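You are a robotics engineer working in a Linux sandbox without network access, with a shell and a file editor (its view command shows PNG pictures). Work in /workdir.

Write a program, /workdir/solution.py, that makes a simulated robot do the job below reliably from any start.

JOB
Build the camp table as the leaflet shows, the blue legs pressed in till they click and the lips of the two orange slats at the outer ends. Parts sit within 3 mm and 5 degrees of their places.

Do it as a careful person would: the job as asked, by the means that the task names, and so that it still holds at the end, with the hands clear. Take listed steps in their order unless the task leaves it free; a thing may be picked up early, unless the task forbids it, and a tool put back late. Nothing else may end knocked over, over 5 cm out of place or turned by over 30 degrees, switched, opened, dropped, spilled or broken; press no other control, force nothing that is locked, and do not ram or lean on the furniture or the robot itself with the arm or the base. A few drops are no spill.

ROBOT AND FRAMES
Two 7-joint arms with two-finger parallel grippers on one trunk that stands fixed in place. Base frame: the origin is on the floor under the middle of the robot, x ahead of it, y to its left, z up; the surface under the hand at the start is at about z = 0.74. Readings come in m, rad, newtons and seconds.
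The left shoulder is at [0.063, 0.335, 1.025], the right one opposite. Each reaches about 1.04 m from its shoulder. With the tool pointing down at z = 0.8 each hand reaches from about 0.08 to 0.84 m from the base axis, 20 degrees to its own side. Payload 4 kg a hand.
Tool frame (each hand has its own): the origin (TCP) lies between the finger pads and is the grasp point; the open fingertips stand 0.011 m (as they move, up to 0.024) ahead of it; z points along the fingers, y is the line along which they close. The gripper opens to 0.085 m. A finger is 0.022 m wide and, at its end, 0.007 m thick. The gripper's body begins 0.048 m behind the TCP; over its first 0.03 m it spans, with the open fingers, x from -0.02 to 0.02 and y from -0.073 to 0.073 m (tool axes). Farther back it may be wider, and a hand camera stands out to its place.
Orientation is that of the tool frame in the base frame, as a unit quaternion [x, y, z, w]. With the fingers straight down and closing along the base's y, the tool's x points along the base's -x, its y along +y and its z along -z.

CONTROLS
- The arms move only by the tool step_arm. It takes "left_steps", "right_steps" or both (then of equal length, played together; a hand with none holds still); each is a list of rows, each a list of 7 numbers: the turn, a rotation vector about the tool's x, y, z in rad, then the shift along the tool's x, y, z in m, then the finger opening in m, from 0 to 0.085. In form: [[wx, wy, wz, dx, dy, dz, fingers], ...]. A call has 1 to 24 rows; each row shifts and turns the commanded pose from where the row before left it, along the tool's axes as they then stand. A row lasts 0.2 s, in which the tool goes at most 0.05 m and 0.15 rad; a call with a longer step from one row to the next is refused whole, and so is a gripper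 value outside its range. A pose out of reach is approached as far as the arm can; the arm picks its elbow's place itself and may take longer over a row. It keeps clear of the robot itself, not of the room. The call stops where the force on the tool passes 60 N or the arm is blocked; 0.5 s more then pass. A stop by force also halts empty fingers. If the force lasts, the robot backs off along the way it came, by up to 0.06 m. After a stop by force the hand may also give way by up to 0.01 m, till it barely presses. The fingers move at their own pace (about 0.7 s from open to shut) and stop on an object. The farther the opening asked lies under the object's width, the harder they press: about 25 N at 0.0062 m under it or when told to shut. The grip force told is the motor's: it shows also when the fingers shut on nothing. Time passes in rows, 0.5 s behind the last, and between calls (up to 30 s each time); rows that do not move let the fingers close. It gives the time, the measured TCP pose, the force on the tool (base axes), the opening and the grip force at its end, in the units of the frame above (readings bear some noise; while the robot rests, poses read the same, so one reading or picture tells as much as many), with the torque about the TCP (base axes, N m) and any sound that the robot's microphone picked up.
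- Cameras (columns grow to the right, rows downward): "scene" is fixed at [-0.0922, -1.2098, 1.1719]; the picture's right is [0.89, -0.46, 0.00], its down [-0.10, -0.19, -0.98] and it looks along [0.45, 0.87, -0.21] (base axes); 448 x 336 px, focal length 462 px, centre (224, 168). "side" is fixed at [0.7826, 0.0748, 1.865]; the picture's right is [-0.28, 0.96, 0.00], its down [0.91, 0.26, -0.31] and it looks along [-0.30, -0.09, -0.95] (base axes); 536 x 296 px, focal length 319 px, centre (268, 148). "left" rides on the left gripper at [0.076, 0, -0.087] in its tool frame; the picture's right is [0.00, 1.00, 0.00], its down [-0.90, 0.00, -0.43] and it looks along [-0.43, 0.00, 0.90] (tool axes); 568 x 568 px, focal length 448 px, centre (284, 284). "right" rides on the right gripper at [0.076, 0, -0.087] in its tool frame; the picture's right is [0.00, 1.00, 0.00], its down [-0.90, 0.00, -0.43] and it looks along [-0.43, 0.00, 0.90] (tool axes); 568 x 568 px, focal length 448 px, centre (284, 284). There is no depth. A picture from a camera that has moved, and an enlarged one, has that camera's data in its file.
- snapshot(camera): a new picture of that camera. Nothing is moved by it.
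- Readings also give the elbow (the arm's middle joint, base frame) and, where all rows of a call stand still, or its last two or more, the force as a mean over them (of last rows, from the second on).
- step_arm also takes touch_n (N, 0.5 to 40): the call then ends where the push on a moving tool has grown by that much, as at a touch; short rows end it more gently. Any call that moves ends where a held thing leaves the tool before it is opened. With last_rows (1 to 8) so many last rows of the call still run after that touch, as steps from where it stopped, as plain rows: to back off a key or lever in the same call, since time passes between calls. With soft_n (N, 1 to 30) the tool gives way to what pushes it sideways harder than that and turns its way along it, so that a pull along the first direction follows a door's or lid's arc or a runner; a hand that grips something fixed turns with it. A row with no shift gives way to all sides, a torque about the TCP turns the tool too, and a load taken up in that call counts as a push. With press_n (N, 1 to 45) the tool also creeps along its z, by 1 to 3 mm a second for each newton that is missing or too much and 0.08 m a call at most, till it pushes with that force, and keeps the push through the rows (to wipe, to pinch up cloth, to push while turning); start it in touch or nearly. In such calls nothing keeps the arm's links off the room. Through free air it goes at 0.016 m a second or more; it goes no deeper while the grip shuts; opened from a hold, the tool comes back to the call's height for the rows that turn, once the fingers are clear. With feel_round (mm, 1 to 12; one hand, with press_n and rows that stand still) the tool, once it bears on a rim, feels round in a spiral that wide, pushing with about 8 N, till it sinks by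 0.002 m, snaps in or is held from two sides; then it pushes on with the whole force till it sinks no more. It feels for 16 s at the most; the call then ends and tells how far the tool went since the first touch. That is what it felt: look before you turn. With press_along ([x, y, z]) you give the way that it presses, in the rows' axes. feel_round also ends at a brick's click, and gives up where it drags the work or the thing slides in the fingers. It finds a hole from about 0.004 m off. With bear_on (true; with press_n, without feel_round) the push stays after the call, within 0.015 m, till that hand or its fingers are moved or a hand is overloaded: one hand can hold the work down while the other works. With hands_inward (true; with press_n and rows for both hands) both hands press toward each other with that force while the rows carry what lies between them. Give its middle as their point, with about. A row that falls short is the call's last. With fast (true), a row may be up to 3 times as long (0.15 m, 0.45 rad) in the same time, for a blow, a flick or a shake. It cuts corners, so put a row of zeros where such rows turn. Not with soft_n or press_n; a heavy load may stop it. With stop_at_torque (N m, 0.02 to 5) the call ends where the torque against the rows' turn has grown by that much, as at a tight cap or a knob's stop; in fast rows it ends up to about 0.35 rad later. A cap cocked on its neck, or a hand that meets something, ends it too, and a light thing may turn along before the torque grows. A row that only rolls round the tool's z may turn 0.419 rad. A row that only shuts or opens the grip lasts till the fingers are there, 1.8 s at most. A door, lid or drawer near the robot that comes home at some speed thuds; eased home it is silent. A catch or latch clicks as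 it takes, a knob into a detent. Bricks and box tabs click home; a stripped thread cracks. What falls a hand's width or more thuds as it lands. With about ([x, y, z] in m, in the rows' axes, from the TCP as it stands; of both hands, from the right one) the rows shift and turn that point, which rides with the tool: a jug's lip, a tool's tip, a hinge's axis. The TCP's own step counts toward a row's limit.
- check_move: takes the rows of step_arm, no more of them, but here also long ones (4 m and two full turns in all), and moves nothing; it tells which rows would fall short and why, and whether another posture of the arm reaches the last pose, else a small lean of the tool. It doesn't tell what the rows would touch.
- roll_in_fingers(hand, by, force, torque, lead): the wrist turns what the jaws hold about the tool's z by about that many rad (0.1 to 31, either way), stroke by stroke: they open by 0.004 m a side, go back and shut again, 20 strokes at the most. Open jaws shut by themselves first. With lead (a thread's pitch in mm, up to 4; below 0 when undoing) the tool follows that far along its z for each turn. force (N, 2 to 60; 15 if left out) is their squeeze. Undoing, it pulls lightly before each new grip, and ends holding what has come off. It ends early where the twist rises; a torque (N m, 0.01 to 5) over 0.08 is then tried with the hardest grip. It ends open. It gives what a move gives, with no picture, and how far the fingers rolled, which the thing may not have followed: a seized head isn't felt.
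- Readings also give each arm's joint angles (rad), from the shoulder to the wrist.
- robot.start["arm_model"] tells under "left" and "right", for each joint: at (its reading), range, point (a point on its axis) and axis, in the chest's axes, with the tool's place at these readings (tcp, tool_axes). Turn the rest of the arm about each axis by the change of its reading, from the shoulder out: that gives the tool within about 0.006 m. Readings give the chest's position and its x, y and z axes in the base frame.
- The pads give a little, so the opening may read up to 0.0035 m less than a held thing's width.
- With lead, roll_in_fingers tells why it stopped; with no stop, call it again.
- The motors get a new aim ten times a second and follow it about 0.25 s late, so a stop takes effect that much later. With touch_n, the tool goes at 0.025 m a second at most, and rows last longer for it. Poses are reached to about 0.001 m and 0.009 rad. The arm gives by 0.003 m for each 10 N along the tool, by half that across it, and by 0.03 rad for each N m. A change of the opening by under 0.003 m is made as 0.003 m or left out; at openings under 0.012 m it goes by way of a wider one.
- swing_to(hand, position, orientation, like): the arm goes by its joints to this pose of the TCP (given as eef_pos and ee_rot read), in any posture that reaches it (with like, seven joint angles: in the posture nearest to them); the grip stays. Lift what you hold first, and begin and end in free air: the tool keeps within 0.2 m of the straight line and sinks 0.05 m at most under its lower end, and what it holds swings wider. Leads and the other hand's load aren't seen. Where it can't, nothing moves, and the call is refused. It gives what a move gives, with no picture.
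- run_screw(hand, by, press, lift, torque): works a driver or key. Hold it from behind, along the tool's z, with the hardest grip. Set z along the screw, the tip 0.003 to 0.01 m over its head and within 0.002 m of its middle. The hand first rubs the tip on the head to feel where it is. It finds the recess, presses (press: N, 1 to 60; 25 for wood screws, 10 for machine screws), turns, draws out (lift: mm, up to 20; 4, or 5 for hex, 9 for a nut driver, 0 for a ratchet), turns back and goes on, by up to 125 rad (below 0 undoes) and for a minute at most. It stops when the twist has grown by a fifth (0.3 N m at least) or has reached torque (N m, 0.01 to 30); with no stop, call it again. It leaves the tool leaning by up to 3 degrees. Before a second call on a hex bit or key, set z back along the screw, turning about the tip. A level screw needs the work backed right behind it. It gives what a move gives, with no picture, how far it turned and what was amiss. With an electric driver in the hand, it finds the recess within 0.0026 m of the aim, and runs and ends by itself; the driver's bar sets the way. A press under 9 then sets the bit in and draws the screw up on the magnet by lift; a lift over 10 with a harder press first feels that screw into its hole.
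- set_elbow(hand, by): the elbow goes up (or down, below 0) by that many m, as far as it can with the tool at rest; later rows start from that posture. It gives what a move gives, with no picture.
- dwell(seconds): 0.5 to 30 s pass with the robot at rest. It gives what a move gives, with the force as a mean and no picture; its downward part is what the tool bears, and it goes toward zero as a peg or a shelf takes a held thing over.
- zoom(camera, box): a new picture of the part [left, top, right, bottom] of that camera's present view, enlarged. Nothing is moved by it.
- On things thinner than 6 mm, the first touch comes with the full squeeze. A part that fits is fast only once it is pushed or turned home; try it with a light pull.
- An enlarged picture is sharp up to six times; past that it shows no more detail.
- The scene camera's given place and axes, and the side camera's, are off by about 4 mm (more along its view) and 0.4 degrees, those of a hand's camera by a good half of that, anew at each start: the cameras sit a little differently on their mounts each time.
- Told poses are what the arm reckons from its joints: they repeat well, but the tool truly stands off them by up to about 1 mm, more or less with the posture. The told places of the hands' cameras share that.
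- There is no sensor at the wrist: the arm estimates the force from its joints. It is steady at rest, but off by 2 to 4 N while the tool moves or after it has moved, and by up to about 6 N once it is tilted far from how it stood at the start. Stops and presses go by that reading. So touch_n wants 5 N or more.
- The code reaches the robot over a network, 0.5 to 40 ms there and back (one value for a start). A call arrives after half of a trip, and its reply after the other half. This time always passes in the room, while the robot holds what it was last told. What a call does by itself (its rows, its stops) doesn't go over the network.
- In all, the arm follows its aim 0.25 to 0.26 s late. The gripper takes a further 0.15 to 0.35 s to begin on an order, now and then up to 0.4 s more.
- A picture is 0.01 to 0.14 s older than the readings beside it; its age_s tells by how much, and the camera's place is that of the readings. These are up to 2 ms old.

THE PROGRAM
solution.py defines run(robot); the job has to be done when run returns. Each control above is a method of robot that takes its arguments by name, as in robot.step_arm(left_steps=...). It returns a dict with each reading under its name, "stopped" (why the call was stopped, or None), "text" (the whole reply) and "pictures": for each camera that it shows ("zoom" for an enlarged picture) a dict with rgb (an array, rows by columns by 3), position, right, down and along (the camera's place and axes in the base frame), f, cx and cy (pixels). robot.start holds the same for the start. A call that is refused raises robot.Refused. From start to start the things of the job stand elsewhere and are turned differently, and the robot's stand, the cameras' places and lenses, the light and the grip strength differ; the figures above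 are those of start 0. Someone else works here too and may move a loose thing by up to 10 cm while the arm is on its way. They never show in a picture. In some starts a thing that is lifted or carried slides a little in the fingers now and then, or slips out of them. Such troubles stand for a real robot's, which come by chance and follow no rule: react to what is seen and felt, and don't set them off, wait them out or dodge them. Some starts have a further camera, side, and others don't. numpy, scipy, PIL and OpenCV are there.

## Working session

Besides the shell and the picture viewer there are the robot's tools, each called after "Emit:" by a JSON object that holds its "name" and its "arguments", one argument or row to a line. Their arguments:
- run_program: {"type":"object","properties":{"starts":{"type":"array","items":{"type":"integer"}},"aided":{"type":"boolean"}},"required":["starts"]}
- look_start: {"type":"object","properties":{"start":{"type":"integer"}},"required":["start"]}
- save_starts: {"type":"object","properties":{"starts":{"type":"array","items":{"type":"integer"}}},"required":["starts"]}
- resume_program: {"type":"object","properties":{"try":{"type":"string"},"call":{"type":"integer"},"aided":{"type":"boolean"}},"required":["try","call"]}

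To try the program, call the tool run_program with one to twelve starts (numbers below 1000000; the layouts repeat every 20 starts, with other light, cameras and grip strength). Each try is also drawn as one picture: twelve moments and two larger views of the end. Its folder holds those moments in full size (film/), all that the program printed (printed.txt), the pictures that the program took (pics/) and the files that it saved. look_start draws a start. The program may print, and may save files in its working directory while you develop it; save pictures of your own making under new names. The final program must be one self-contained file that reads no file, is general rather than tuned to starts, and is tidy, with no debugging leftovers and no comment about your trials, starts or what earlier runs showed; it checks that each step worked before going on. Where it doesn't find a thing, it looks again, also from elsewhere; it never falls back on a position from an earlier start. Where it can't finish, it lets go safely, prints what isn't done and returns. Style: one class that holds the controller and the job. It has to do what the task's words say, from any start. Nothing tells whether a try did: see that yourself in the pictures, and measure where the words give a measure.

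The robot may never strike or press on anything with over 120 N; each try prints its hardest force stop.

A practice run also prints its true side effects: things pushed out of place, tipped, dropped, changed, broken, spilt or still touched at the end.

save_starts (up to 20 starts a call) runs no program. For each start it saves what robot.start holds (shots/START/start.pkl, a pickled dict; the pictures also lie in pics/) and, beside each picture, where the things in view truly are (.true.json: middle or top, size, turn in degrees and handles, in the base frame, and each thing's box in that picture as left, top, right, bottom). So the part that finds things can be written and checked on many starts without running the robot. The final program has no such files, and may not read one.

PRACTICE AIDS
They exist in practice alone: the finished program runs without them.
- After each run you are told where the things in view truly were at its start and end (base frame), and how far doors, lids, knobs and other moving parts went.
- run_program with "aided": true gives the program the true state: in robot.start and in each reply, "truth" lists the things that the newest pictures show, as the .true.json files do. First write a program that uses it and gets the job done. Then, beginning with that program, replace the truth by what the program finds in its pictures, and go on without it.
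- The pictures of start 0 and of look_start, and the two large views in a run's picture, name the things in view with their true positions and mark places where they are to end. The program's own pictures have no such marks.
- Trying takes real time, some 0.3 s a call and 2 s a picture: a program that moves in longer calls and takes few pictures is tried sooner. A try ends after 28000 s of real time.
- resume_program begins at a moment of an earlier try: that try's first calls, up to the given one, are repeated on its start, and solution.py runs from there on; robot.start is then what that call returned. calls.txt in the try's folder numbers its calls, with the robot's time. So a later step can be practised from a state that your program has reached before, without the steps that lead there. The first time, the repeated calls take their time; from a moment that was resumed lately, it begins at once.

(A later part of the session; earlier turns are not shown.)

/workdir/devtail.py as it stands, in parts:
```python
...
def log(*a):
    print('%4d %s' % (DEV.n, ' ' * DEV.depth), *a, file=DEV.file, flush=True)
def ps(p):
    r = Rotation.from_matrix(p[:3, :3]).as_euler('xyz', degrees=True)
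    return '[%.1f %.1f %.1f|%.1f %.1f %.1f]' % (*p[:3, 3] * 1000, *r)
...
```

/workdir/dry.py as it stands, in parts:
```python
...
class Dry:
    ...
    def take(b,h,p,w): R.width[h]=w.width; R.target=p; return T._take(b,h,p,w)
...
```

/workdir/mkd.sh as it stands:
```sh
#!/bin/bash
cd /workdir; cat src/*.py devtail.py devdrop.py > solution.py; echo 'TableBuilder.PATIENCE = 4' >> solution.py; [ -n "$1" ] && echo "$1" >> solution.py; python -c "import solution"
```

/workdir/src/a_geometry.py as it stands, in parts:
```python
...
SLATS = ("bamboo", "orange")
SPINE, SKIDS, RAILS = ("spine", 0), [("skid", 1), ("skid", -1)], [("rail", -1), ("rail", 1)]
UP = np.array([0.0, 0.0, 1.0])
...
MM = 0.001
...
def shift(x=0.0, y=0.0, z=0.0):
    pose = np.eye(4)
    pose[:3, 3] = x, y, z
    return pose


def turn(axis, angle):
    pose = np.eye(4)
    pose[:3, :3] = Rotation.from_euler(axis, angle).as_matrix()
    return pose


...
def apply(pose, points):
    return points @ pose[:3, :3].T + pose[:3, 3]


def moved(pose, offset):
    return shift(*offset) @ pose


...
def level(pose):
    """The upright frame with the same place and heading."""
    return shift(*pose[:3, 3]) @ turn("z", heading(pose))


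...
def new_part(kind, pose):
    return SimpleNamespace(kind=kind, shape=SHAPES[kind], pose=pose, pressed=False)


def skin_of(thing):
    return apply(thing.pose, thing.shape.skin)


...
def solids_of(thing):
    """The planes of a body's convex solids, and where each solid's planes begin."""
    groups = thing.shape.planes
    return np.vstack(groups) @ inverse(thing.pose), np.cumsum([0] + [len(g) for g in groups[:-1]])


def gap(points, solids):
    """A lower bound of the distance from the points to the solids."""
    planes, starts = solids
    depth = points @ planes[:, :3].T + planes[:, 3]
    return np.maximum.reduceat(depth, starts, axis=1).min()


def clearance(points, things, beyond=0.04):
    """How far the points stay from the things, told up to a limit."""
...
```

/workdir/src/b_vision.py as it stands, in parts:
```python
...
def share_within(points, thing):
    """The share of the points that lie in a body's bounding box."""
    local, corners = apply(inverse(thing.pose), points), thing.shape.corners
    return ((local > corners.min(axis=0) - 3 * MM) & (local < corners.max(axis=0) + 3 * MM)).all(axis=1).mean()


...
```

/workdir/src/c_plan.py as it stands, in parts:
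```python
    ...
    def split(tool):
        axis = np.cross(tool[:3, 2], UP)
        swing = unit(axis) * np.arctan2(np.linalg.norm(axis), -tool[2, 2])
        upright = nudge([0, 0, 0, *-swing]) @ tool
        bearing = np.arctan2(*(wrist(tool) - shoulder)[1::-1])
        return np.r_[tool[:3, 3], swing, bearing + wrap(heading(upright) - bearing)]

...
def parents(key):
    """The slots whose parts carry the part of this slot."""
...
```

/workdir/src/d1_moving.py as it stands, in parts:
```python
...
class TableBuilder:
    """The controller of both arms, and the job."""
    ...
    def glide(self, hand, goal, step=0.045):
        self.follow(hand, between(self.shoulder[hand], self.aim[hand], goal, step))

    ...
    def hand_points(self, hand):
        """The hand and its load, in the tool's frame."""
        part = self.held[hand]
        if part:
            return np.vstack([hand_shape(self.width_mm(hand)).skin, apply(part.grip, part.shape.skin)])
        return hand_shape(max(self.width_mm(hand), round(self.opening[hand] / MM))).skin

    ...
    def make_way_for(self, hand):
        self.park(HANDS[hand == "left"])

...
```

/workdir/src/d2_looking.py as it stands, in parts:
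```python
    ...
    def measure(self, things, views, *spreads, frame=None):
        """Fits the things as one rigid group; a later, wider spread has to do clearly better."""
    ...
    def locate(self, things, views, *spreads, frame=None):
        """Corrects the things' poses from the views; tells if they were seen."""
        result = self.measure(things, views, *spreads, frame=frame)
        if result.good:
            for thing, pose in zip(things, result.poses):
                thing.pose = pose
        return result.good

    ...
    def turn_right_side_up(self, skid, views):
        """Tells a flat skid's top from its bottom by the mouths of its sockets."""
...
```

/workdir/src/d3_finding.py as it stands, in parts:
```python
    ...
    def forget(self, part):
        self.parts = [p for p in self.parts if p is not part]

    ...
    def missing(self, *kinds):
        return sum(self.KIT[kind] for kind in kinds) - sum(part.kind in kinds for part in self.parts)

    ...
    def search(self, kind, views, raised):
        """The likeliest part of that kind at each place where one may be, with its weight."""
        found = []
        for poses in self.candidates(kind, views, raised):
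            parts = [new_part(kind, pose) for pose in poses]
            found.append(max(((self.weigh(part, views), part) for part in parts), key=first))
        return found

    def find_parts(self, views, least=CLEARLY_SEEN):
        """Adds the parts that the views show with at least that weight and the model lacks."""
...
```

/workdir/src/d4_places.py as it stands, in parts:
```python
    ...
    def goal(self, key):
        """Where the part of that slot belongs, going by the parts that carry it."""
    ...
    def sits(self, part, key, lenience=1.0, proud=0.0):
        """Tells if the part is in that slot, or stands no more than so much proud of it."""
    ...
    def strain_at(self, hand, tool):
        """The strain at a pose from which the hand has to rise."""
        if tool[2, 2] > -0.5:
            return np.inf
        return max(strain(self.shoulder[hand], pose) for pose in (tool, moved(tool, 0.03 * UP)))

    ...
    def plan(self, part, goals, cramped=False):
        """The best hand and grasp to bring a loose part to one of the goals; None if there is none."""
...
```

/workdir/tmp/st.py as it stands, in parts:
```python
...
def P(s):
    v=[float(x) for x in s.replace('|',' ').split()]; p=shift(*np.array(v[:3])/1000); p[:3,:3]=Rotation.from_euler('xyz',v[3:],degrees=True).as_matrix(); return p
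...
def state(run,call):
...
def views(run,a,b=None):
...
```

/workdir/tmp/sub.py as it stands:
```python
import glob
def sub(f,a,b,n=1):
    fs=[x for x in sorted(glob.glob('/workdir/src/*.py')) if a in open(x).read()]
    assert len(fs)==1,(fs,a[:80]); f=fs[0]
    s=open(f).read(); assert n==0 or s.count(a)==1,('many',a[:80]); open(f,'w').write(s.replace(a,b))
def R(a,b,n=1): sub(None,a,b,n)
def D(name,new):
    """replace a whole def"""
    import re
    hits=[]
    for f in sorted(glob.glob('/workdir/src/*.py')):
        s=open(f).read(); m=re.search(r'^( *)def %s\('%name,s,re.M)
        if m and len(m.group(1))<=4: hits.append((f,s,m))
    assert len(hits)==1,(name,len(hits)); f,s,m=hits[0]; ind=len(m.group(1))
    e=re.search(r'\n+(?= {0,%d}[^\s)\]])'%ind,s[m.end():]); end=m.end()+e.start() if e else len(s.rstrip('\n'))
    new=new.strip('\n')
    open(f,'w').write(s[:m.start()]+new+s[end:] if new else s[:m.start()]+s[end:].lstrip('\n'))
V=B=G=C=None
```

```bash
cd /workdir; cat > /tmp/e.py <<'E'
exec(open('/workdir/tmp/sub.py').read())
R('''        outlines = [(kind, 0.019 + raised, ways)] * (kind != "leg")
        if kind in SLATS and self.site is not None and not raised:
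            outlines.append(("slat on edge", 0.042, [way for way in ways if abs(way[2, 2]) < 0.7]))
''','''        outlines = [(kind, 0.019 + raised, ways)] * (kind != "leg")
        if kind in SLATS and self.site is not None and not raised:
            outlines.append(("slat on edge", 0.042, [way for way in ways if abs(way[2, 2]) < 0.7]))
            places += [[level(slat.pose) @ shift(0, side, 0.014) @ way for way in ways if way[2, 2] > 0.7
                        for side in (-0.009, 0.009)] for slat in self.parts if slat.kind in SLATS]
''')
R('''                apart = all(share_within(skin_of(part), other) < 0.3 for other in self.parts)
''','''                apart = all(overlap(part, other) < 0.2 for other in self.parts)
''')
R('''        if any(share_within(skin_of(part), decoy) > 0.8 for decoy in self.decoys if decoy.kind == part.kind):''',
  '''        if any(overlap(part, decoy) > 0.7 for decoy in self.decoys if decoy.kind == part.kind):''')
D('share_within','''
def overlap(part, other):
    """The share of a part's core that lies in or close to another part."""
    core = part.shape.skin * ((0.5, 0.5, 1) if part.kind == "leg" else (1, 0.7, 0.3))
    return np.mean(gaps(apply(part.pose, core), solids_of(other)) < 2 * MM)
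''')
D('gap','''
def gaps(points, solids):
    """Lower bounds of the points' distances from the solids."""
    planes, starts = solids
    depth = points @ planes[:, :3].T + planes[:, 3]
    return np.maximum.reduceat(depth, starts, axis=1).min(axis=1)
''')
R('least = min(least, gap(near, solids_of(thing)))','least = min(least, gaps(near, solids_of(thing)).min())')
E
python /tmp/e.py; grep -n "share_within\|gap(" src/*.py devtail.py dry.py | head; cd tmp; cat > t.py <<'E'
from st import *
import time
b=state('024_start127',500)
for p in list(b.parts):
    if p.kind=='bamboo' and round(p.pose[1,3]*1000) in (292,360,-158): b.forget(p)
b.slots[SPINE].pose=P('408.1 31.3 767.4|0 0 87.7')
for key in b.slots:
    if key[0]!='spine' and b.slots[key]: b.slots[key].pose=b.goal(key)
for key in b.slots:
    if key[0]=='bamboo': b.slots[key]=None
for key in (('bamboo',0),('bamboo',1)):
    b.slots[key]=new_part('bamboo',b.goal(key)); b.parts.append(b.slots[key])
print([(p.kind,ps(p.pose)) for p in b.parts if p.kind in SLATS], b.missing('bamboo'))
w0=b.weigh; m0=b.measure_loose; last=[None]
def m(*a):
    last[0]=m0(*a); return last[0]
def w(part,V):
    last[0]=None; x=w0(part,V); r=last[0]
    if x>20: print('%.0f'%x,ps(part.pose),'n%d s%.2f x%.2f'%(r.count,r.share,r.cross_share),'ov %.2f'%max(overlap(part,o) for o in b.parts))
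    return x
b.weigh=w; b.measure_loose=m
for a,c in ((497,523),(497,569)):
    V=views('024_start127',a,c); t=time.time(); n=len(b.parts); b.find_parts(V); print(len(V),time.time()-t,[(p.kind,ps(p.pose)) for p in b.parts[n:]]); b.parts=b.parts[:n]
E
python t.py
```

```text
[('orange', '[413.4 224.0 769.2|0.6 0.0 178.3]'), ('orange', '[398.6 -294.2 770.3|1.0 0.1 178.3]'), ('bamboo', '[400.5 -226.2 769.6|-0.3 0.0 -1.7]'), ('bamboo', '[418.9 427.5 769.2|-0.2 0.0 -1.7]'), ('bamboo', '[408.1 31.3 863.4|0.0 0.0 -2.3]'), ('bamboo', '[409.8 73.3 863.4|0.0 0.0 -2.3]')] 1
736 [415.6 230.9 780.9|0.8 -0.1 177.9] n1169 s0.78 x0.84 ov 0.00
737 [415.6 230.9 780.9|0.8 -0.1 177.9] n1169 s0.78 x0.84 ov 0.00
183 [400.2 -226.9 770.0|0.1 0.7 -2.0] n287 s0.78 x0.77 ov 1.00
173 [400.1 -226.6 770.5|0.3 1.0 -2.1] n252 s0.82 x0.88 ov 1.00
142 [419.4 427.4 768.9|0.8 0.7 -1.5] n203 s0.83 x0.73 ov 1.00
66 [261.8 29.2 762.1|69.8 -1.2 -89.5] n581 s0.37 x0.07 ov 0.00
8 10.825742721557617 [('bamboo', '[415.6 230.9 780.9|0.8 -0.1 177.9]')]
1134 [415.5 230.8 780.9|0.7 0.1 177.8] n1748 s0.80 x0.83 ov 0.00
1116 [415.5 230.8 780.9|0.7 0.1 177.8] n1726 s0.79 x0.83 ov 0.00
58 [581.8 561.5 746.3|-0.2 0.0 0.0] n218 s0.47 x0.42 ov 0.00
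43 [452.4 561.3 747.2|-0.3 0.1 0.0] n248 s0.39 x0.23 ov 0.00
60 [391.7 561.4 746.4|-0.2 0.0 -0.0] n248 s0.45 x0.36 ov 0.00
28 [393.8 547.9 759.6|90.2 0.3 0.1] n202 s0.39 x0.47 ov 0.00
50 [524.3 561.4 746.9|-0.2 -0.0 0.0] n219 s0.44 x0.32 ov 0.00
171 [268.0 -293.6 776.3|69.4 2.0 -90.9] n950 s0.44 x0.05 ov 0.00
208 [267.7 -239.6 775.6|69.4 -2.4 -89.0] n1149 s0.44 x0.10 ov 0.00
108 [267.2 -444.5 774.6|69.9 -1.0 -89.7] n721 s0.41 x0.10 ov 0.00
180 [266.5 -410.1 772.2|69.5 -4.4 -88.4] n891 s0.46 x0.00 ov 0.00
58 [581.8 561.5 746.3|-0.2 0.0 0.1] n218 s0.47 x0.42 ov 0.00
49 [524.5 561.3 747.1|-0.2 -0.0 0.0] n218 s0.44 x0.32 ov 0.00
43 [452.6 561.2 747.6|-0.3 0.1 0.1] n248 s0.39 x0.23 ov 0.00
61 [391.8 561.3 747.0|-0.3 0.0 -0.0] n248 s0.46 x0.36 ov 0.00
28 [394.3 547.8 760.0|90.2 0.2 0.1] n202 s0.39 x0.47 ov 0.00
22 22.9762282371521 [('bamboo', '[415.5 230.8 780.9|0.7 0.1 177.8]')]
```

```bash
cd /workdir; cat > /tmp/e.py <<'E'
exec(open('/workdir/tmp/sub.py').read())
R('overlap(part, other) < 0.2 for','overlap(part, other) < 0.3 for')
R('''        if result.count < 200 or result.share < 0.36 or paint < 0.45:''','''        if result.count < 200 or result.share < 0.36 or result.cross_share < 0.2 or paint < 0.45:''')
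D('pick_up','''
    def way_out(self, hand):
        """The offsets by which the held part first gets out from under whatever overhangs it."""
        start, things = self.aim[hand], [part for part in self.parts if part is not self.held[hand]]
        points, high = apply(start, self.hand_points(hand)), 0.15 * UP

        def rubbing(a, b, things):
            steps = np.linspace(a, b, int(np.linalg.norm(b - a) / 0.005) + 2)[1:]
            return sum(0.002 - clearance(points + step, things, 0.002) for step in steps)

        least, offsets = 10 * rubbing(0 * UP, high, things) - 0.03, [0.03 * UP]
        for length, rise, eighths in itertools.product((0.015, 0.03, 0.05, 0.08), (0.035, 0.015, 0.001), range(8)):
            up = rise * UP
            aside = up + length * (level(start) @ turn("z", eighths * np.pi / 4))[:3, 0]
            cost = length - rise / 10 if self.strain_at(hand, moved(start, aside)) < np.inf else np.inf
            for weight, *stroke in ((10, 0 * UP, up, things), (1, up, aside, things + self.fixtures),
                                    (10, aside, aside + high, things)):
                cost += weight * rubbing(*stroke) if cost < least else 0
            if cost < least:
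                least, offsets = cost, [up, aside, aside + 0.02 * UP]
        return offsets

    def pick_up(self, plan):
        hand = plan.hand
        self.make_way_for(hand)
        if self.take(hand, plan.part, plan.way):
            start = self.aim[hand]
            for offset in self.way_out(hand):
                self.glide(hand, moved(start, offset), 0.015)
''')
D('check_built','''
    def has_left(self, key, views):
        """Tells if a built part has clearly left its place."""
        part = self.slots[key]
        result = self.measure([part], views, (2, 2, 1.5, 0.5, 0.5, 1), (3, 3, 6, 2, 3, 2))
        elsewhere = result.good and not self.sits(new_part(part.kind, result.poses[0]), key, 1.3)
        return result.count > 300 and (elsewhere or result.share < 0.2)

    def check_built(self, views):
        """Counts parts that have left their places as loose again; all slats, if several have."""
        slats = [key for key in self.slots if key[0] in SLATS and self.slots[key]]
        left = [key for key in slats if self.has_left(key, views)]
        self.slots.update(dict.fromkeys(slats if len(left) > 1 else left))
        for key, part in reversed(self.slots.items()):
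            carries = any(key in parents(other) for other in self.slots if self.slots[other])
            if part and key[0] in ("spine", "skid", "rail") and not carries and self.has_left(key, views):
                self.slots[key] = None
''')
R('''        if not (self.locate([part], views, (1.5, 1.5, 1.5, 1, 1, 1), (4, 4, 6, 3, 3, 2)) and self.sits(part, key)):
            raise''','''        seen = self.locate([part], views, (1.5, 1.5, 1.5, 1, 1, 1), (4, 4, 6, 3, 3, 2))
        if part.kind == "skid":
            self.turn_right_side_up(part, views)
        if not (seen and self.sits(part, key)):
            raise''')
E
python /tmp/e.py; cat tmp/ex.py; cat devtail.py; cat dry.py | head -80
```

```text
import sys; sys.path.insert(0,"/workdir")
from replay import *
import resource
for r in sys.argv[1:]:
    t=time.time(); DEV.n=0; DEV.depth=0
    m=Mock(rundir(r),999); DEV.file=open('/workdir/tmp/replay_%s.txt'%r,'w'); b=TableBuilder(Rec(m))
    try: b.explore()
    except Done: print('wanted more views')
    T=true_parts('x_start'+r.split('start')[1]); out=[]
    for p in T:
        c=[q for q in b.parts if q.kind==p.kind]
        q=min(c,key=lambda q:distance(q.pose,p.pose)) if c else None
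        out.append(p.kind[:2]+('%.1f/%.1f'%(np.hypot(*(q.pose-p.pose)[:2,3])*1000,(q.pose-p.pose)[2,3]*1000) if q else ' MISSING'))
    print(r,'t%.0f'%(time.time()-t),'MB',resource.getrusage(0).ru_maxrss//1000,' '.join(out),[round(p.pose[2,2],2) for p in b.parts if p.kind=='skid'],flush=True)


# ---- dev only
import pickle, time, traceback
np.set_printoptions(suppress=True, linewidth=250, precision=1)
DEV = SimpleNamespace(n=0, depth=0, file=None, rec=[], t0=time.time(), b=None, quiet=0)
def log(*a):
    print('%4d %s' % (DEV.n, ' ' * DEV.depth), *a, file=DEV.file, flush=True)
def ps(p):
    r = Rotation.from_matrix(p[:3, :3]).as_euler('xyz', degrees=True)
    return '[%.1f %.1f %.1f|%.1f %.1f %.1f]' % (*p[:3, 3] * 1000, *r)
def brief(x):
    if isinstance(x, np.ndarray): return ps(x) if x.shape == (4, 4) else str(x * 1000)
    if isinstance(x, SimpleNamespace):
        if hasattr(x, 'kind'): return x.kind + ps(x.pose)
        if hasattr(x, 'way'): return 'plan(%s %.1f %s)' % (getattr(x, 'hand', 'over'), x.cost, brief(x.way))
        if hasattr(x, 'opening'): return 'way' + ps(x.tool) + '%.0f' % (x.opening * 1000)
        return '.'
    if isinstance(x, (list, tuple)):
        return '%d items' % len(x) if isinstance(x, list) else '(' + ','.join(map(brief, x)) + ')'
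    return '%.4g' % x if isinstance(x, float) else str(x)
class Rec:
    def __init__(s, r):
        s.r = r; s.start = r.start; s.Refused = r.Refused
        DEV.rec.append(('start', {}, {k: v for k, v in r.start.items() if k != 'pictures'}))
    def __getattr__(s, name):
        def f(**k):
            try: r = getattr(s.r, name)(**k)
            except s.Refused as e:
                DEV.rec.append((name, k, str(e))); log('REFUSED', name, e); raise
            DEV.n += 1
            DEV.rec.append((name, k, {a: v for a, v in r.items() if a != 'pictures'}))
            if name in ('set_elbow', 'swing_to'): log(name, np.array(r[k['hand'] + '_joint angles']).round(2).tolist(), k['hand'], np.array(r[k['hand'] + '_elbow']) * 1000)
            if name != 'set_elbow' and 'out of reach' in r.get('text', ''): log('SHORT', r['text'].split('arm can:')[1].split('\n')[0][:100])
            if name != 'snapshot':
                for h in HANDS:
                    if h + '_steps' in k or k.get('hand') == h:
                        p = shift(*r[h + '_eef_pos']); p[:3, :3] = Rotation.from_quat(r[h + '_ee_rot']).as_matrix()
                        log('>', h[0], len(k.get(h + '_steps', [])), ps(p), 'F', np.array(r[h + '_contact_force']), 'w %.1f' % (r[h + '_opening'] * 1000), 'q7 %.2f' % r[h + '_joint angles'][6], (r['stopped'] or '')[8:70], r.get('heard') or '')
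            else: log('> pic', k['camera'])
            return r
        return f
def traced(name):
    m = getattr(TableBuilder, name)
    def f(self, *a, **k):
        log(name, *map(brief, a), '' if name != 'fill' else 't=%.0f clock=%.0f' % (time.time() - DEV.t0, self.reading['clock'])); DEV.depth += 1
        try: r = m(self, *a, **k)
        except Setback as e:
            log('SETBACK', e) if not hasattr(e, 'told') else None; e.told = 1; raise
        finally: DEV.depth -= 1
        if r is not None and not isinstance(r, list): log(name, '=', brief(r))
        if name in ('explore', 'review'):
            log('   ', ' '.join(brief(p) for p in self.loose(*self.KIT)), 'missing', [k for k in self.KIT if self.missing(k)])
            log('    mat', ps(self.mat.pose), [ps(f.pose) for f in self.fixtures if f.shape is LEAFLET])
        return r
    setattr(TableBuilder, name, f)
for _n in 'explore review fill take set_down lay_aside shift_aside hand_over insert line_up feed bear_down press_home confirm square_up let_go withdraw inspect take_stock find_parts check_built check_loose finish_started regrasp shove follow_up'.split():
    if hasattr(TableBuilder, _n): traced(_n)
_measure = TableBuilder.measure
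def measure_(self, things, views, *a, **k):
    r = _measure(self, things, views, *a, **k)
    d = (r.poses[0] - things[0].pose)[:3, 3] * 1000
    log('fit' if not DEV.quiet else 'sfit', things[0].kind + ('+%d' % (len(things) - 1) if len(things) > 1 else ''), 'v%d' % len(views), ps(r.poses[0]), 'd', d, '%.1f' % np.degrees(angle_between(r.poses[0], things[0].pose)), 'n%d s%.2f' % (r.count, r.share), '' if r.good else 'BAD')
    if hasattr(DEV, 'hook'): DEV.hook(self, things, views, r)
    return r
TableBuilder.measure = measure_
_weigh = TableBuilder.weigh
def weigh_(self, *a):
    DEV.quiet = 1; w = _weigh(self, *a); DEV.quiet = 0
    if w: log('weight %.0f' % w, brief(a[0]))
    return w
TableBuilder.weigh = weigh_
def run(robot, name='log.txt'):
    DEV.file = open(name, 'w')
    try:
        DEV.b = TableBuilder(Rec(robot)); DEV.b.build()
    except Exception:
        log(traceback.format_exc().replace('\n', '\n%d ' % DEV.n)); print(traceback.format_exc()[-600:])
    finally:
        log('END t=%.0f' % (time.time() - DEV.t0))
        if name == 'log.txt': pickle.dump(DEV.rec, open('rec.pkl', 'wb'))
"""dry.py layouts: kinematic dry run without vision, to check the planning"""
import sys,pickle
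sys.path.insert(0,'/workdir')
from vt import *
exec(open('/workdir/devtail.py').read())
LEAF=pickle.load(open('/workdir/tmp/leaf.pkl','rb'))
class Dry:
    class Refused(Exception): pass
    def __init__(s,L):
        s.start=pickle.load(open('/workdir/shots/%d/start.pkl'%L,'rb')); s.r={k:v for k,v in s.start.items() if k!='pictures'}; s.width=dict.fromkeys(HANDS,0.); s.P={}; s.bad=[]
        for h in HANDS: s.put(h,pointing_down((.4,.3 if h=='left' else -.3,1.1),0))
    def put(s,h,p):
        s.P[h]=p; s.r[h+'_eef_pos']=p[:3,3].tolist(); s.r[h+'_ee_rot']=Rotation.from_matrix(p[:3,:3]).as_quat().tolist()
    def swing_to(s,hand,position,orientation,like):
        p=shift(*position); p[:3,:3]=Rotation.from_quat(orientation).as_matrix(); s.put(hand,p); return dict(s.r,stopped=None)
    def dwell(s,seconds): s.r['clock']+=seconds; return dict(s.r,stopped=None,text='')
    def step_arm(s,**k):
        b=DEV.b
        for h in HANDS:
            rows=k.get(h+'_steps',[]); assert len(rows)<=24
            for r in rows:
                assert np.linalg.norm(r[:3])<=.15 and np.linalg.norm(r[3:6])<=.05,r
                p=s.P[h]@nudge([*r[3:6],*r[:3]]); s.put(h,p); s.r[h+'_opening']=max(r[6],s.width[h] if r[6]==0 else 0)
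                if strain(b.shoulder[h],p)==np.inf: s.bad.append(DEV.n+1); log('INF',h,ps(p),'span %.3f'%np.linalg.norm(wrist(p)-b.shoulder[h]))
                c=clearance(apply(p,hand_shape(round(s.r[h+'_opening']*1000)).skin),[t for t in b.obstacles(h) if t is not s.target])
                if c<-0.0005: s.bad.append(-DEV.n-1); log('HIT',h,ps(p),c)
            s.r['clock']+=.2*len(rows)+.5*bool(rows)
        return dict(s.r,stopped=None,heard='snap',text='')
def rig(L):
    R=Dry(L); R.target=None; T=TableBuilder
    def explore(b):
        b.table=.74; b.parts=true_parts('start%d'%L); m,b.fixtures=LEAF[L]; b.fixtures=[body(LEAFLET,b.fixtures)]
        b.mat=body(make_shape([block(166,440,(-15,0))],spacing=1),m); rel=b.relief([])
        for p in b.parts:
            if p.kind=='orange' and p.pose[1,1]>0: p.pose=p.pose@HALF_TURN
            if p.kind in('skid','rail') and p.tilt>0: p.pose=b.resting(p.kind,level(p.pose),turn('x',np.pi/2*(p.tilt>45)),rel)
            if p.kind in('leg','bamboo','orange'): b.fixtures.append(body(CUP if p.kind=='leg' else RACK,shift(*p.pose[:2,3],.755)@turn('z',heading(m))))
        b.choose_site()
    def look(b,h,resting=False):
        R.dwell(.5)
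        p=b.held[h]
        if p: p.pose=b.tool(h)@p.grip
        return SimpleNamespace(tool=b.tool(h))
    T.explore=explore; T.look=look; T.review=lambda b,**k:None; T.mend_posture=lambda *a:None; T.snapshot=lambda *a:None; T.calibrate=lambda *a:None; T.view_from=lambda *a:None; T.turn_right_side_up=lambda *a:None
    T.measure=lambda b,things,*a,**k: SimpleNamespace(poses=[t.pose for t in things],good=True,evidence=1,count=500,share=.6)
    if not hasattr(T,'_take'): T._take=T.take; T._letgo=T.let_go
    def take(b,h,p,w): R.width[h]=w.width; R.target=p; return T._take(b,h,p,w)
    def let_go(b,h,*a): R.width[h]=0; return T._letgo(b,h,*a)
    T.bear_down=lambda *a,**k:True; T.take=take; T.let_go=let_go; T.PATIENCE=0; T.take_stock=lambda *a:None
    return R
def dry(L):
    R=rig(L)
    DEV.n=0; DEV.depth=0; DEV.t0=t=time.time(); print(L,end=' '); run(R,'/workdir/tmp/dry%d.txt'%L); print('   calls',DEV.n,'clock %.0f'%R.r['clock'],'t %.0f'%(time.time()-t),'bad',sorted(set(R.bad)))
if __name__=='__main__':
  for L in sys.argv[1:] or range(20): dry(int(L))
```

```bash
cd /workdir; cat devdrop.py; cat replay.py
```

```text
# ---- dev only: lets parts fall on purpose, to exercise the recovery
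DROP = SimpleNamespace(rng=None, armed=None, done=0, most=5, chance={}, seen=set())
_line_up = TableBuilder.line_up
def line_up_(self, hand, key, *a):
    if DROP.rng is None:
        DROP.rng = np.random.default_rng(int(np.asarray(self.robot.start['pictures']['scene']['rgb']).sum()) if 'pictures' in self.robot.start else 0)
        DROP.chance = CHANCES[DROP.rng.integers(len(CHANCES))]
    if key not in DROP.seen:
        DROP.seen.add(key)
        if DROP.done < DROP.most and DROP.rng.random() < DROP.chance.get(key[0], 0):
            DROP.armed = hand; DROP.done += 1
    return _line_up(self, hand, key, *a)
TableBuilder.line_up = line_up_
_play = TableBuilder.play
def play_(self, paths, **guard):
    hand = DROP.armed
    if hand in paths and self.held[hand] and len(paths[hand]) > 4:
        DROP.armed = None; path = paths[hand]; j = int(DROP.rng.integers(0, min(len(path), 23))); aim = self.aim[hand]; rows = []
        for i, pose in enumerate((path + [path[-1]] * 3)[:min(j + 2, 24)]):
            step, aim = inverse(aim) @ pose, pose
            rows.append([*Rotation.from_matrix(step[:3, :3]).as_rotvec(), *step[:3, 3], self.held[hand].width + 0.008 if i >= j else 0.0])
        log('DROP', self.held[hand].kind, 'row', j, 'of', len(path))
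        self.robot.step_arm(**{hand + '_steps': np.array(rows).tolist()})
        self.robot.step_arm(**{hand + '_steps': [[0, 0, 0, 0, 0, 0, self.held[hand].width + 0.008]]})
        self.reading = self.robot.step_arm(**{hand + '_steps': [[0.0] * 7]})
        self.aim[hand] = self.tool(hand); self.settle(1.0)
        return False
    return _play(self, paths, **guard)
TableBuilder.play = play_
CHANCES = [dict(leg=.8, rail=.5, bamboo=.4, orange=.5), dict(skid=.4, rail=.6, bamboo=.5, orange=.7), dict(bamboo=.6, orange=1)]
"""replay.py RUN upto [from] : replays a recorded run offline; draws overlays of fits in calls from..upto"""
import sys,pickle,glob
sys.path.insert(0,'/workdir')
import os
if not os.environ.get('NEW') and len(sys.argv)>1 and glob.glob('/workdir/runs/*%s*'%sys.argv[1]): os.environ['SRC']=sorted(glob.glob('/workdir/runs/*%s*'%sys.argv[1]))[-1]+'/solution.py'
from vt import *
exec(open('/workdir/devtail.py').read())
class Done(BaseException): pass
class Mock:
    class Refused(Exception): pass
    def __init__(s,d,upto):
        s.d=d; s.rec=pickle.load(open(d+'/rec.pkl','rb')); s.start=s.rec[0][2]; s.i=0; s.n=0; s.upto=upto
        s.files=sorted([f for f in glob.glob(d+'/pics/*.png') if '/000_' not in f],key=lambda f:int(f.split('/')[-1].split('_')[0]))
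    def __getattr__(s,name):
        def f(**k):
            s.i+=1
            if s.n>=s.upto or s.i>=len(s.rec): raise Done
            nm,kk,r=s.rec[s.i]
            if nm!=name: print('diverged at',s.n,nm,name); raise Done
            if isinstance(r,str): raise s.Refused(r)
            s.n+=1; r=dict(r)
            if name=='snapshot': r['pictures']={k['camera']:load(s.files.pop(0))}
            return r
        return f
def rundir(x): return sorted(glob.glob('/workdir/runs/*%s*'%x))[-1]
def replay(d,upto,hook=None):
    if hook: DEV.hook=hook
    try: run(Mock(rundir(d),upto),'/workdir/tmp/replay_%s.txt'%d)
    except Done: pass
    return DEV.b
```

```bash
cd /workdir; cat >> devtail.py <<'E'
_way_out = TableBuilder.way_out
def way_out_(self, hand):
    t = time.time(); r = _way_out(self, hand)
    if len(r) > 1: log('WAYOUT', np.array(r).ravel() * 1000, 't%.1f' % (time.time() - t))
    return r
TableBuilder.way_out = way_out_
E
sed -i "s/'n%d s%.2f' % (r.count, r.share)/'n%d s%.2f x%.2f' % (r.count, r.share, r.cross_share)/" devtail.py
(timeout 560 python -u dry.py 0 1 2 3 4 5 6 7 8 9 > tmp/d1.txt 2>&1 &) ; timeout 560 python -u dry.py 10 11 12 13 14 15 16 17 18 19 > tmp/d2.txt 2>&1; sleep 5; cat tmp/d1.txt tmp/d2.txt | paste - - | cut -c1-150; grep WAYOUT tmp/dry*.txt
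```

```text
0 the table is built	   calls 333 clock 471 t 16 bad [-135]
1 the table is built	   calls 332 clock 468 t 11 bad [-133]
2 the table is built	   calls 342 clock 488 t 12 bad [-147, 1, 6]
3 the table is built	   calls 353 clock 507 t 26 bad [-135, 1]
4 the table is built	   calls 335 clock 479 t 11 bad [-137, 1, 2, 4, 6]
5 the table is built	   calls 330 clock 461 t 11 bad [-135, 1]
6 the table is built	   calls 333 clock 487 t 11 bad [-138, 1]
7 the table is built	   calls 329 clock 460 t 11 bad [-135]
8 10 the table is built	   calls 333 clock 475 t 15 bad [-136, 1, 2, 4, 6]
11 the table is built	   calls 336 clock 481 t 11 bad [-137, 1]
12 the table is built	   calls 332 clock 473 t 11 bad [-135, 1, 2, 4, 6]
13 the table is built	   calls 331 clock 469 t 13 bad [-136, 1]
14 the table is built	   calls 329 clock 461 t 12 bad [-135]
15 the table is built	   calls 331 clock 465 t 10 bad [-136, 1, 2, 6]
16 the table is built	   calls 333 clock 473 t 12 bad [-136, 1, 2, 6]
17 the table is built	   calls 332 clock 469 t 11 bad [-136, 1, 6]
18 the table is built	   calls 336 clock 479 t 11 bad [-137, 1, 2, 4, 6]
19 the table is built	   calls 332 clock 476 t 14 bad [-138, 1, 127, 143, 163, 328]
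```

```bash
cd /workdir; cat tmp/d1.txt | tail -4; (NEW=1 timeout 570 python tmp/ex.py 024_start103 024_start120 024_start121 024_start124 024_start125 024_start127 > tmp/e1.txt 2>&1 &); NEW=1 timeout 570 python tmp/ex.py 023_start116 023_start117 023_start119 023_start122 023_start126 023_start134 > tmp/e2.txt 2>&1; sleep 3; cat tmp/e1.txt tmp/e2.txt | cut -c1-220
```

```text
   calls 329 clock 460 t 11 bad [-135]
8 the table is built
   calls 333 clock 469 t 18 bad [-135]
9 024_start103 t55 MB 391 ba0.1/0.5 ba0.5/1.1 ba0.8/0.0 ba1.0/0.2 ba0.9/-0.1 sk1.1/1.7 sk1.7/-0.7 le0.3/1.0 le1.3/1.1 le0.7/1.0 le0.6/1.0 or0.3/0.8 or1.7/1.3 ra5.3/-1.0 ra1.0/0.1 sp0.6/0.6 [np.float64(0.99), np.float64(0.9
024_start120 t66 MB 393 ba0.7/0.9 ba0.9/0.9 ba0.7/0.1 ba0.7/0.3 ba0.6/0.6 sk0.5/0.5 sk0.3/-1.6 le0.9/1.4 le0.9/1.1 le0.8/1.5 le1.6/1.0 or0.6/1.4 or0.6/1.0 ra0.6/-0.1 ra0.7/-0.1 sp0.7/0.4 [np.float64(0.98), np.float64(1.0
024_start121 t47 MB 400 ba0.5/1.3 ba0.6/0.9 ba1.1/0.2 ba0.9/-0.1 ba1.0/0.0 sk0.8/0.7 sk1.1/-0.7 le0.8/1.0 le1.4/1.0 le1.2/1.1 le1.0/1.1 or0.6/1.7 or1.1/1.0 ra0.5/-0.2 ra0.9/-0.3 sp1.0/0.8 [np.float64(0.99), np.float64(1.
024_start124 t50 MB 400 ba1.7/1.2 ba1.3/1.6 ba0.2/0.2 ba0.4/0.0 ba0.3/-0.0 sk2.0/2.2 sk0.8/-0.3 le2.6/0.9 le1.7/1.1 le1.6/1.1 le1.7/0.8 or1.4/1.7 or0.1/0.7 ra0.4/0.5 ra0.3/0.9 sp0.9/1.8 [np.float64(1.0), np.float64(0.98)
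024_start125 t51 MB 400 ba0.1/-0.1 ba0.1/0.2 ba1.1/0.1 ba1.2/0.5 ba1.3/0.3 sk0.3/1.2 sk0.9/-0.7 le0.4/1.0 le0.3/1.3 le0.7/1.5 le0.9/1.1 or0.3/0.8 or1.2/0.7 ra0.5/0.2 ra0.4/0.3 sp0.8/0.1 [np.float64(1.0), np.float64(0.99)
024_start127 t53 MB 401 ba0.7/0.4 ba0.8/0.4 ba1.2/0.5 ba1.2/-0.0 ba1.2/0.2 sk0.9/0.0 sk1.5/0.4 le1.1/1.3 le0.6/1.0 le0.2/1.2 le0.9/1.2 or0.7/1.4 or1.3/0.9 ra1.2/0.1 ra0.9/0.2 sp1.3/1.4 [np.float64(0.99), np.float64(1.0)]
023_start116 t58 MB 384 ba0.4/1.1 ba0.3/1.5 ba1.0/-0.3 ba1.0/-0.2 ba0.8/-0.7 sk0.6/0.9 sk1.0/-0.4 le0.6/1.5 le0.5/2.1 le1.1/1.9 le0.6/1.5 or0.3/1.6 or0.8/0.2 ra1.4/-0.4 ra1.3/-0.2 sp1.1/-0.3 [np.float64(1.0), np.float64(
023_start117 t64 MB 398 ba0.5/1.1 ba0.5/0.6 ba0.1/-0.1 ba0.2/-0.4 ba0.2/-0.2 sk0.6/0.3 sk0.4/0.6 le0.1/1.0 le0.6/0.9 le0.8/1.1 le0.6/1.3 or0.3/1.7 or0.5/0.5 ra0.2/0.3 ra0.4/0.1 sp0.5/0.3 [np.float64(0.99), np.float64(1.0
023_start119 t49 MB 398 ba1.9/-0.7 ba1.9/-0.7 ba1.4/-0.3 ba1.7/-0.2 ba2.0/-0.3 sk0.5/0.4 sk2.3/-1.3 le1.3/-0.1 le1.0/0.6 le0.8/1.4 le0.4/1.6 or1.4/0.0 or1.7/1.8 ra1.6/-1.0 ra1.5/-0.7 sp1.6/-0.2 [np.float64(1.0), np.float
023_start122 t52 MB 399 ba0.6/0.2 ba0.3/0.0 ba0.5/0.8 ba0.5/0.2 ba0.7/0.6 sk1.0/1.4 sk0.5/2.5 le0.3/0.8 le1.1/0.8 le1.4/1.0 le1.2/1.0 or0.8/1.9 or0.4/1.2 ra0.7/-0.0 ra0.1/0.2 sp0.9/-0.7 [np.float64(1.0), np.float64(0.02)
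023_start126 t51 MB 400 ba0.6/-0.1 ba1.0/-0.1 ba1.2/0.4 ba1.2/0.4 ba1.1/0.2 sk0.8/-2.0 sk1.4/-1.4 le0.7/0.9 le0.7/1.0 le1.9/1.0 le1.2/1.2 or0.9/0.6 or0.8/1.7 ra0.8/-0.2 ra0.7/-0.4 sp0.4/-0.2 [np.float64(0.98), np.float64
023_start134 t51 MB 400 ba1.0/0.3 ba1.0/-0.7 ba1.1/0.6 ba1.2/0.2 ba1.3/0.5 sk0.3/0.1 sk0.7/-0.4 le0.5/1.4 le0.6/1.3 le0.2/1.3 le0.9/1.3 or0.9/1.0 or0.9/0.8 ra0.9/-0.4 ra0.8/-0.6 sp1.1/-0.9 [np.float64(0.99), np.float64(0
```

```bash
cd /workdir; cat > tmp/xs.py <<'E'
import re,glob,sys,numpy as np
X={}
for f in glob.glob('/workdir/tmp/replay_02[34]*.txt'):
    L=open(f).read().split('\n')
    fin=[l for l in L if 'missing [' in l]
    if not fin or not any(' x0.' in l for l in L): continue
    for k,s in re.findall(r'(\w+)\[([^\]|]*\|[^\]]*)\]',fin[0]):
        c=[l for l in L if 'sfit' in l and s in l]
        if c: X.setdefault(k,[]).append((float(re.search(r' x(\d\.\d+)',c[0]).group(1)),float(re.search(r' s(\d\.\d+)',c[0]).group(1))))
for k,v in X.items(): print(k,len(v),sorted(v)[:5])
E
python tmp/xs.py; ./mkd.sh
```

```text
orange 24 [(0.58, 0.66), (0.61, 0.66), (0.66, 0.56), (0.67, 0.63), (0.68, 0.65)]
bamboo 60 [(0.59, 0.67), (0.6, 0.71), (0.67, 0.73), (0.67, 0.8), (0.68, 0.73)]
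leg 48 [(0.4, 0.44), (0.43, 0.47), (0.46, 0.45), (0.46, 0.48), (0.47, 0.46)]
rail 24 [(0.4, 0.44), (0.59, 0.63), (0.61, 0.61), (0.63, 0.67), (0.64, 0.63)]
spine 12 [(0.35, 0.5), (0.39, 0.54), (0.4, 0.56), (0.41, 0.53), (0.42, 0.58)]
skid 24 [(0.32, 0.41), (0.34, 0.54), (0.37, 0.45), (0.4, 0.54), (0.42, 0.52)]
```

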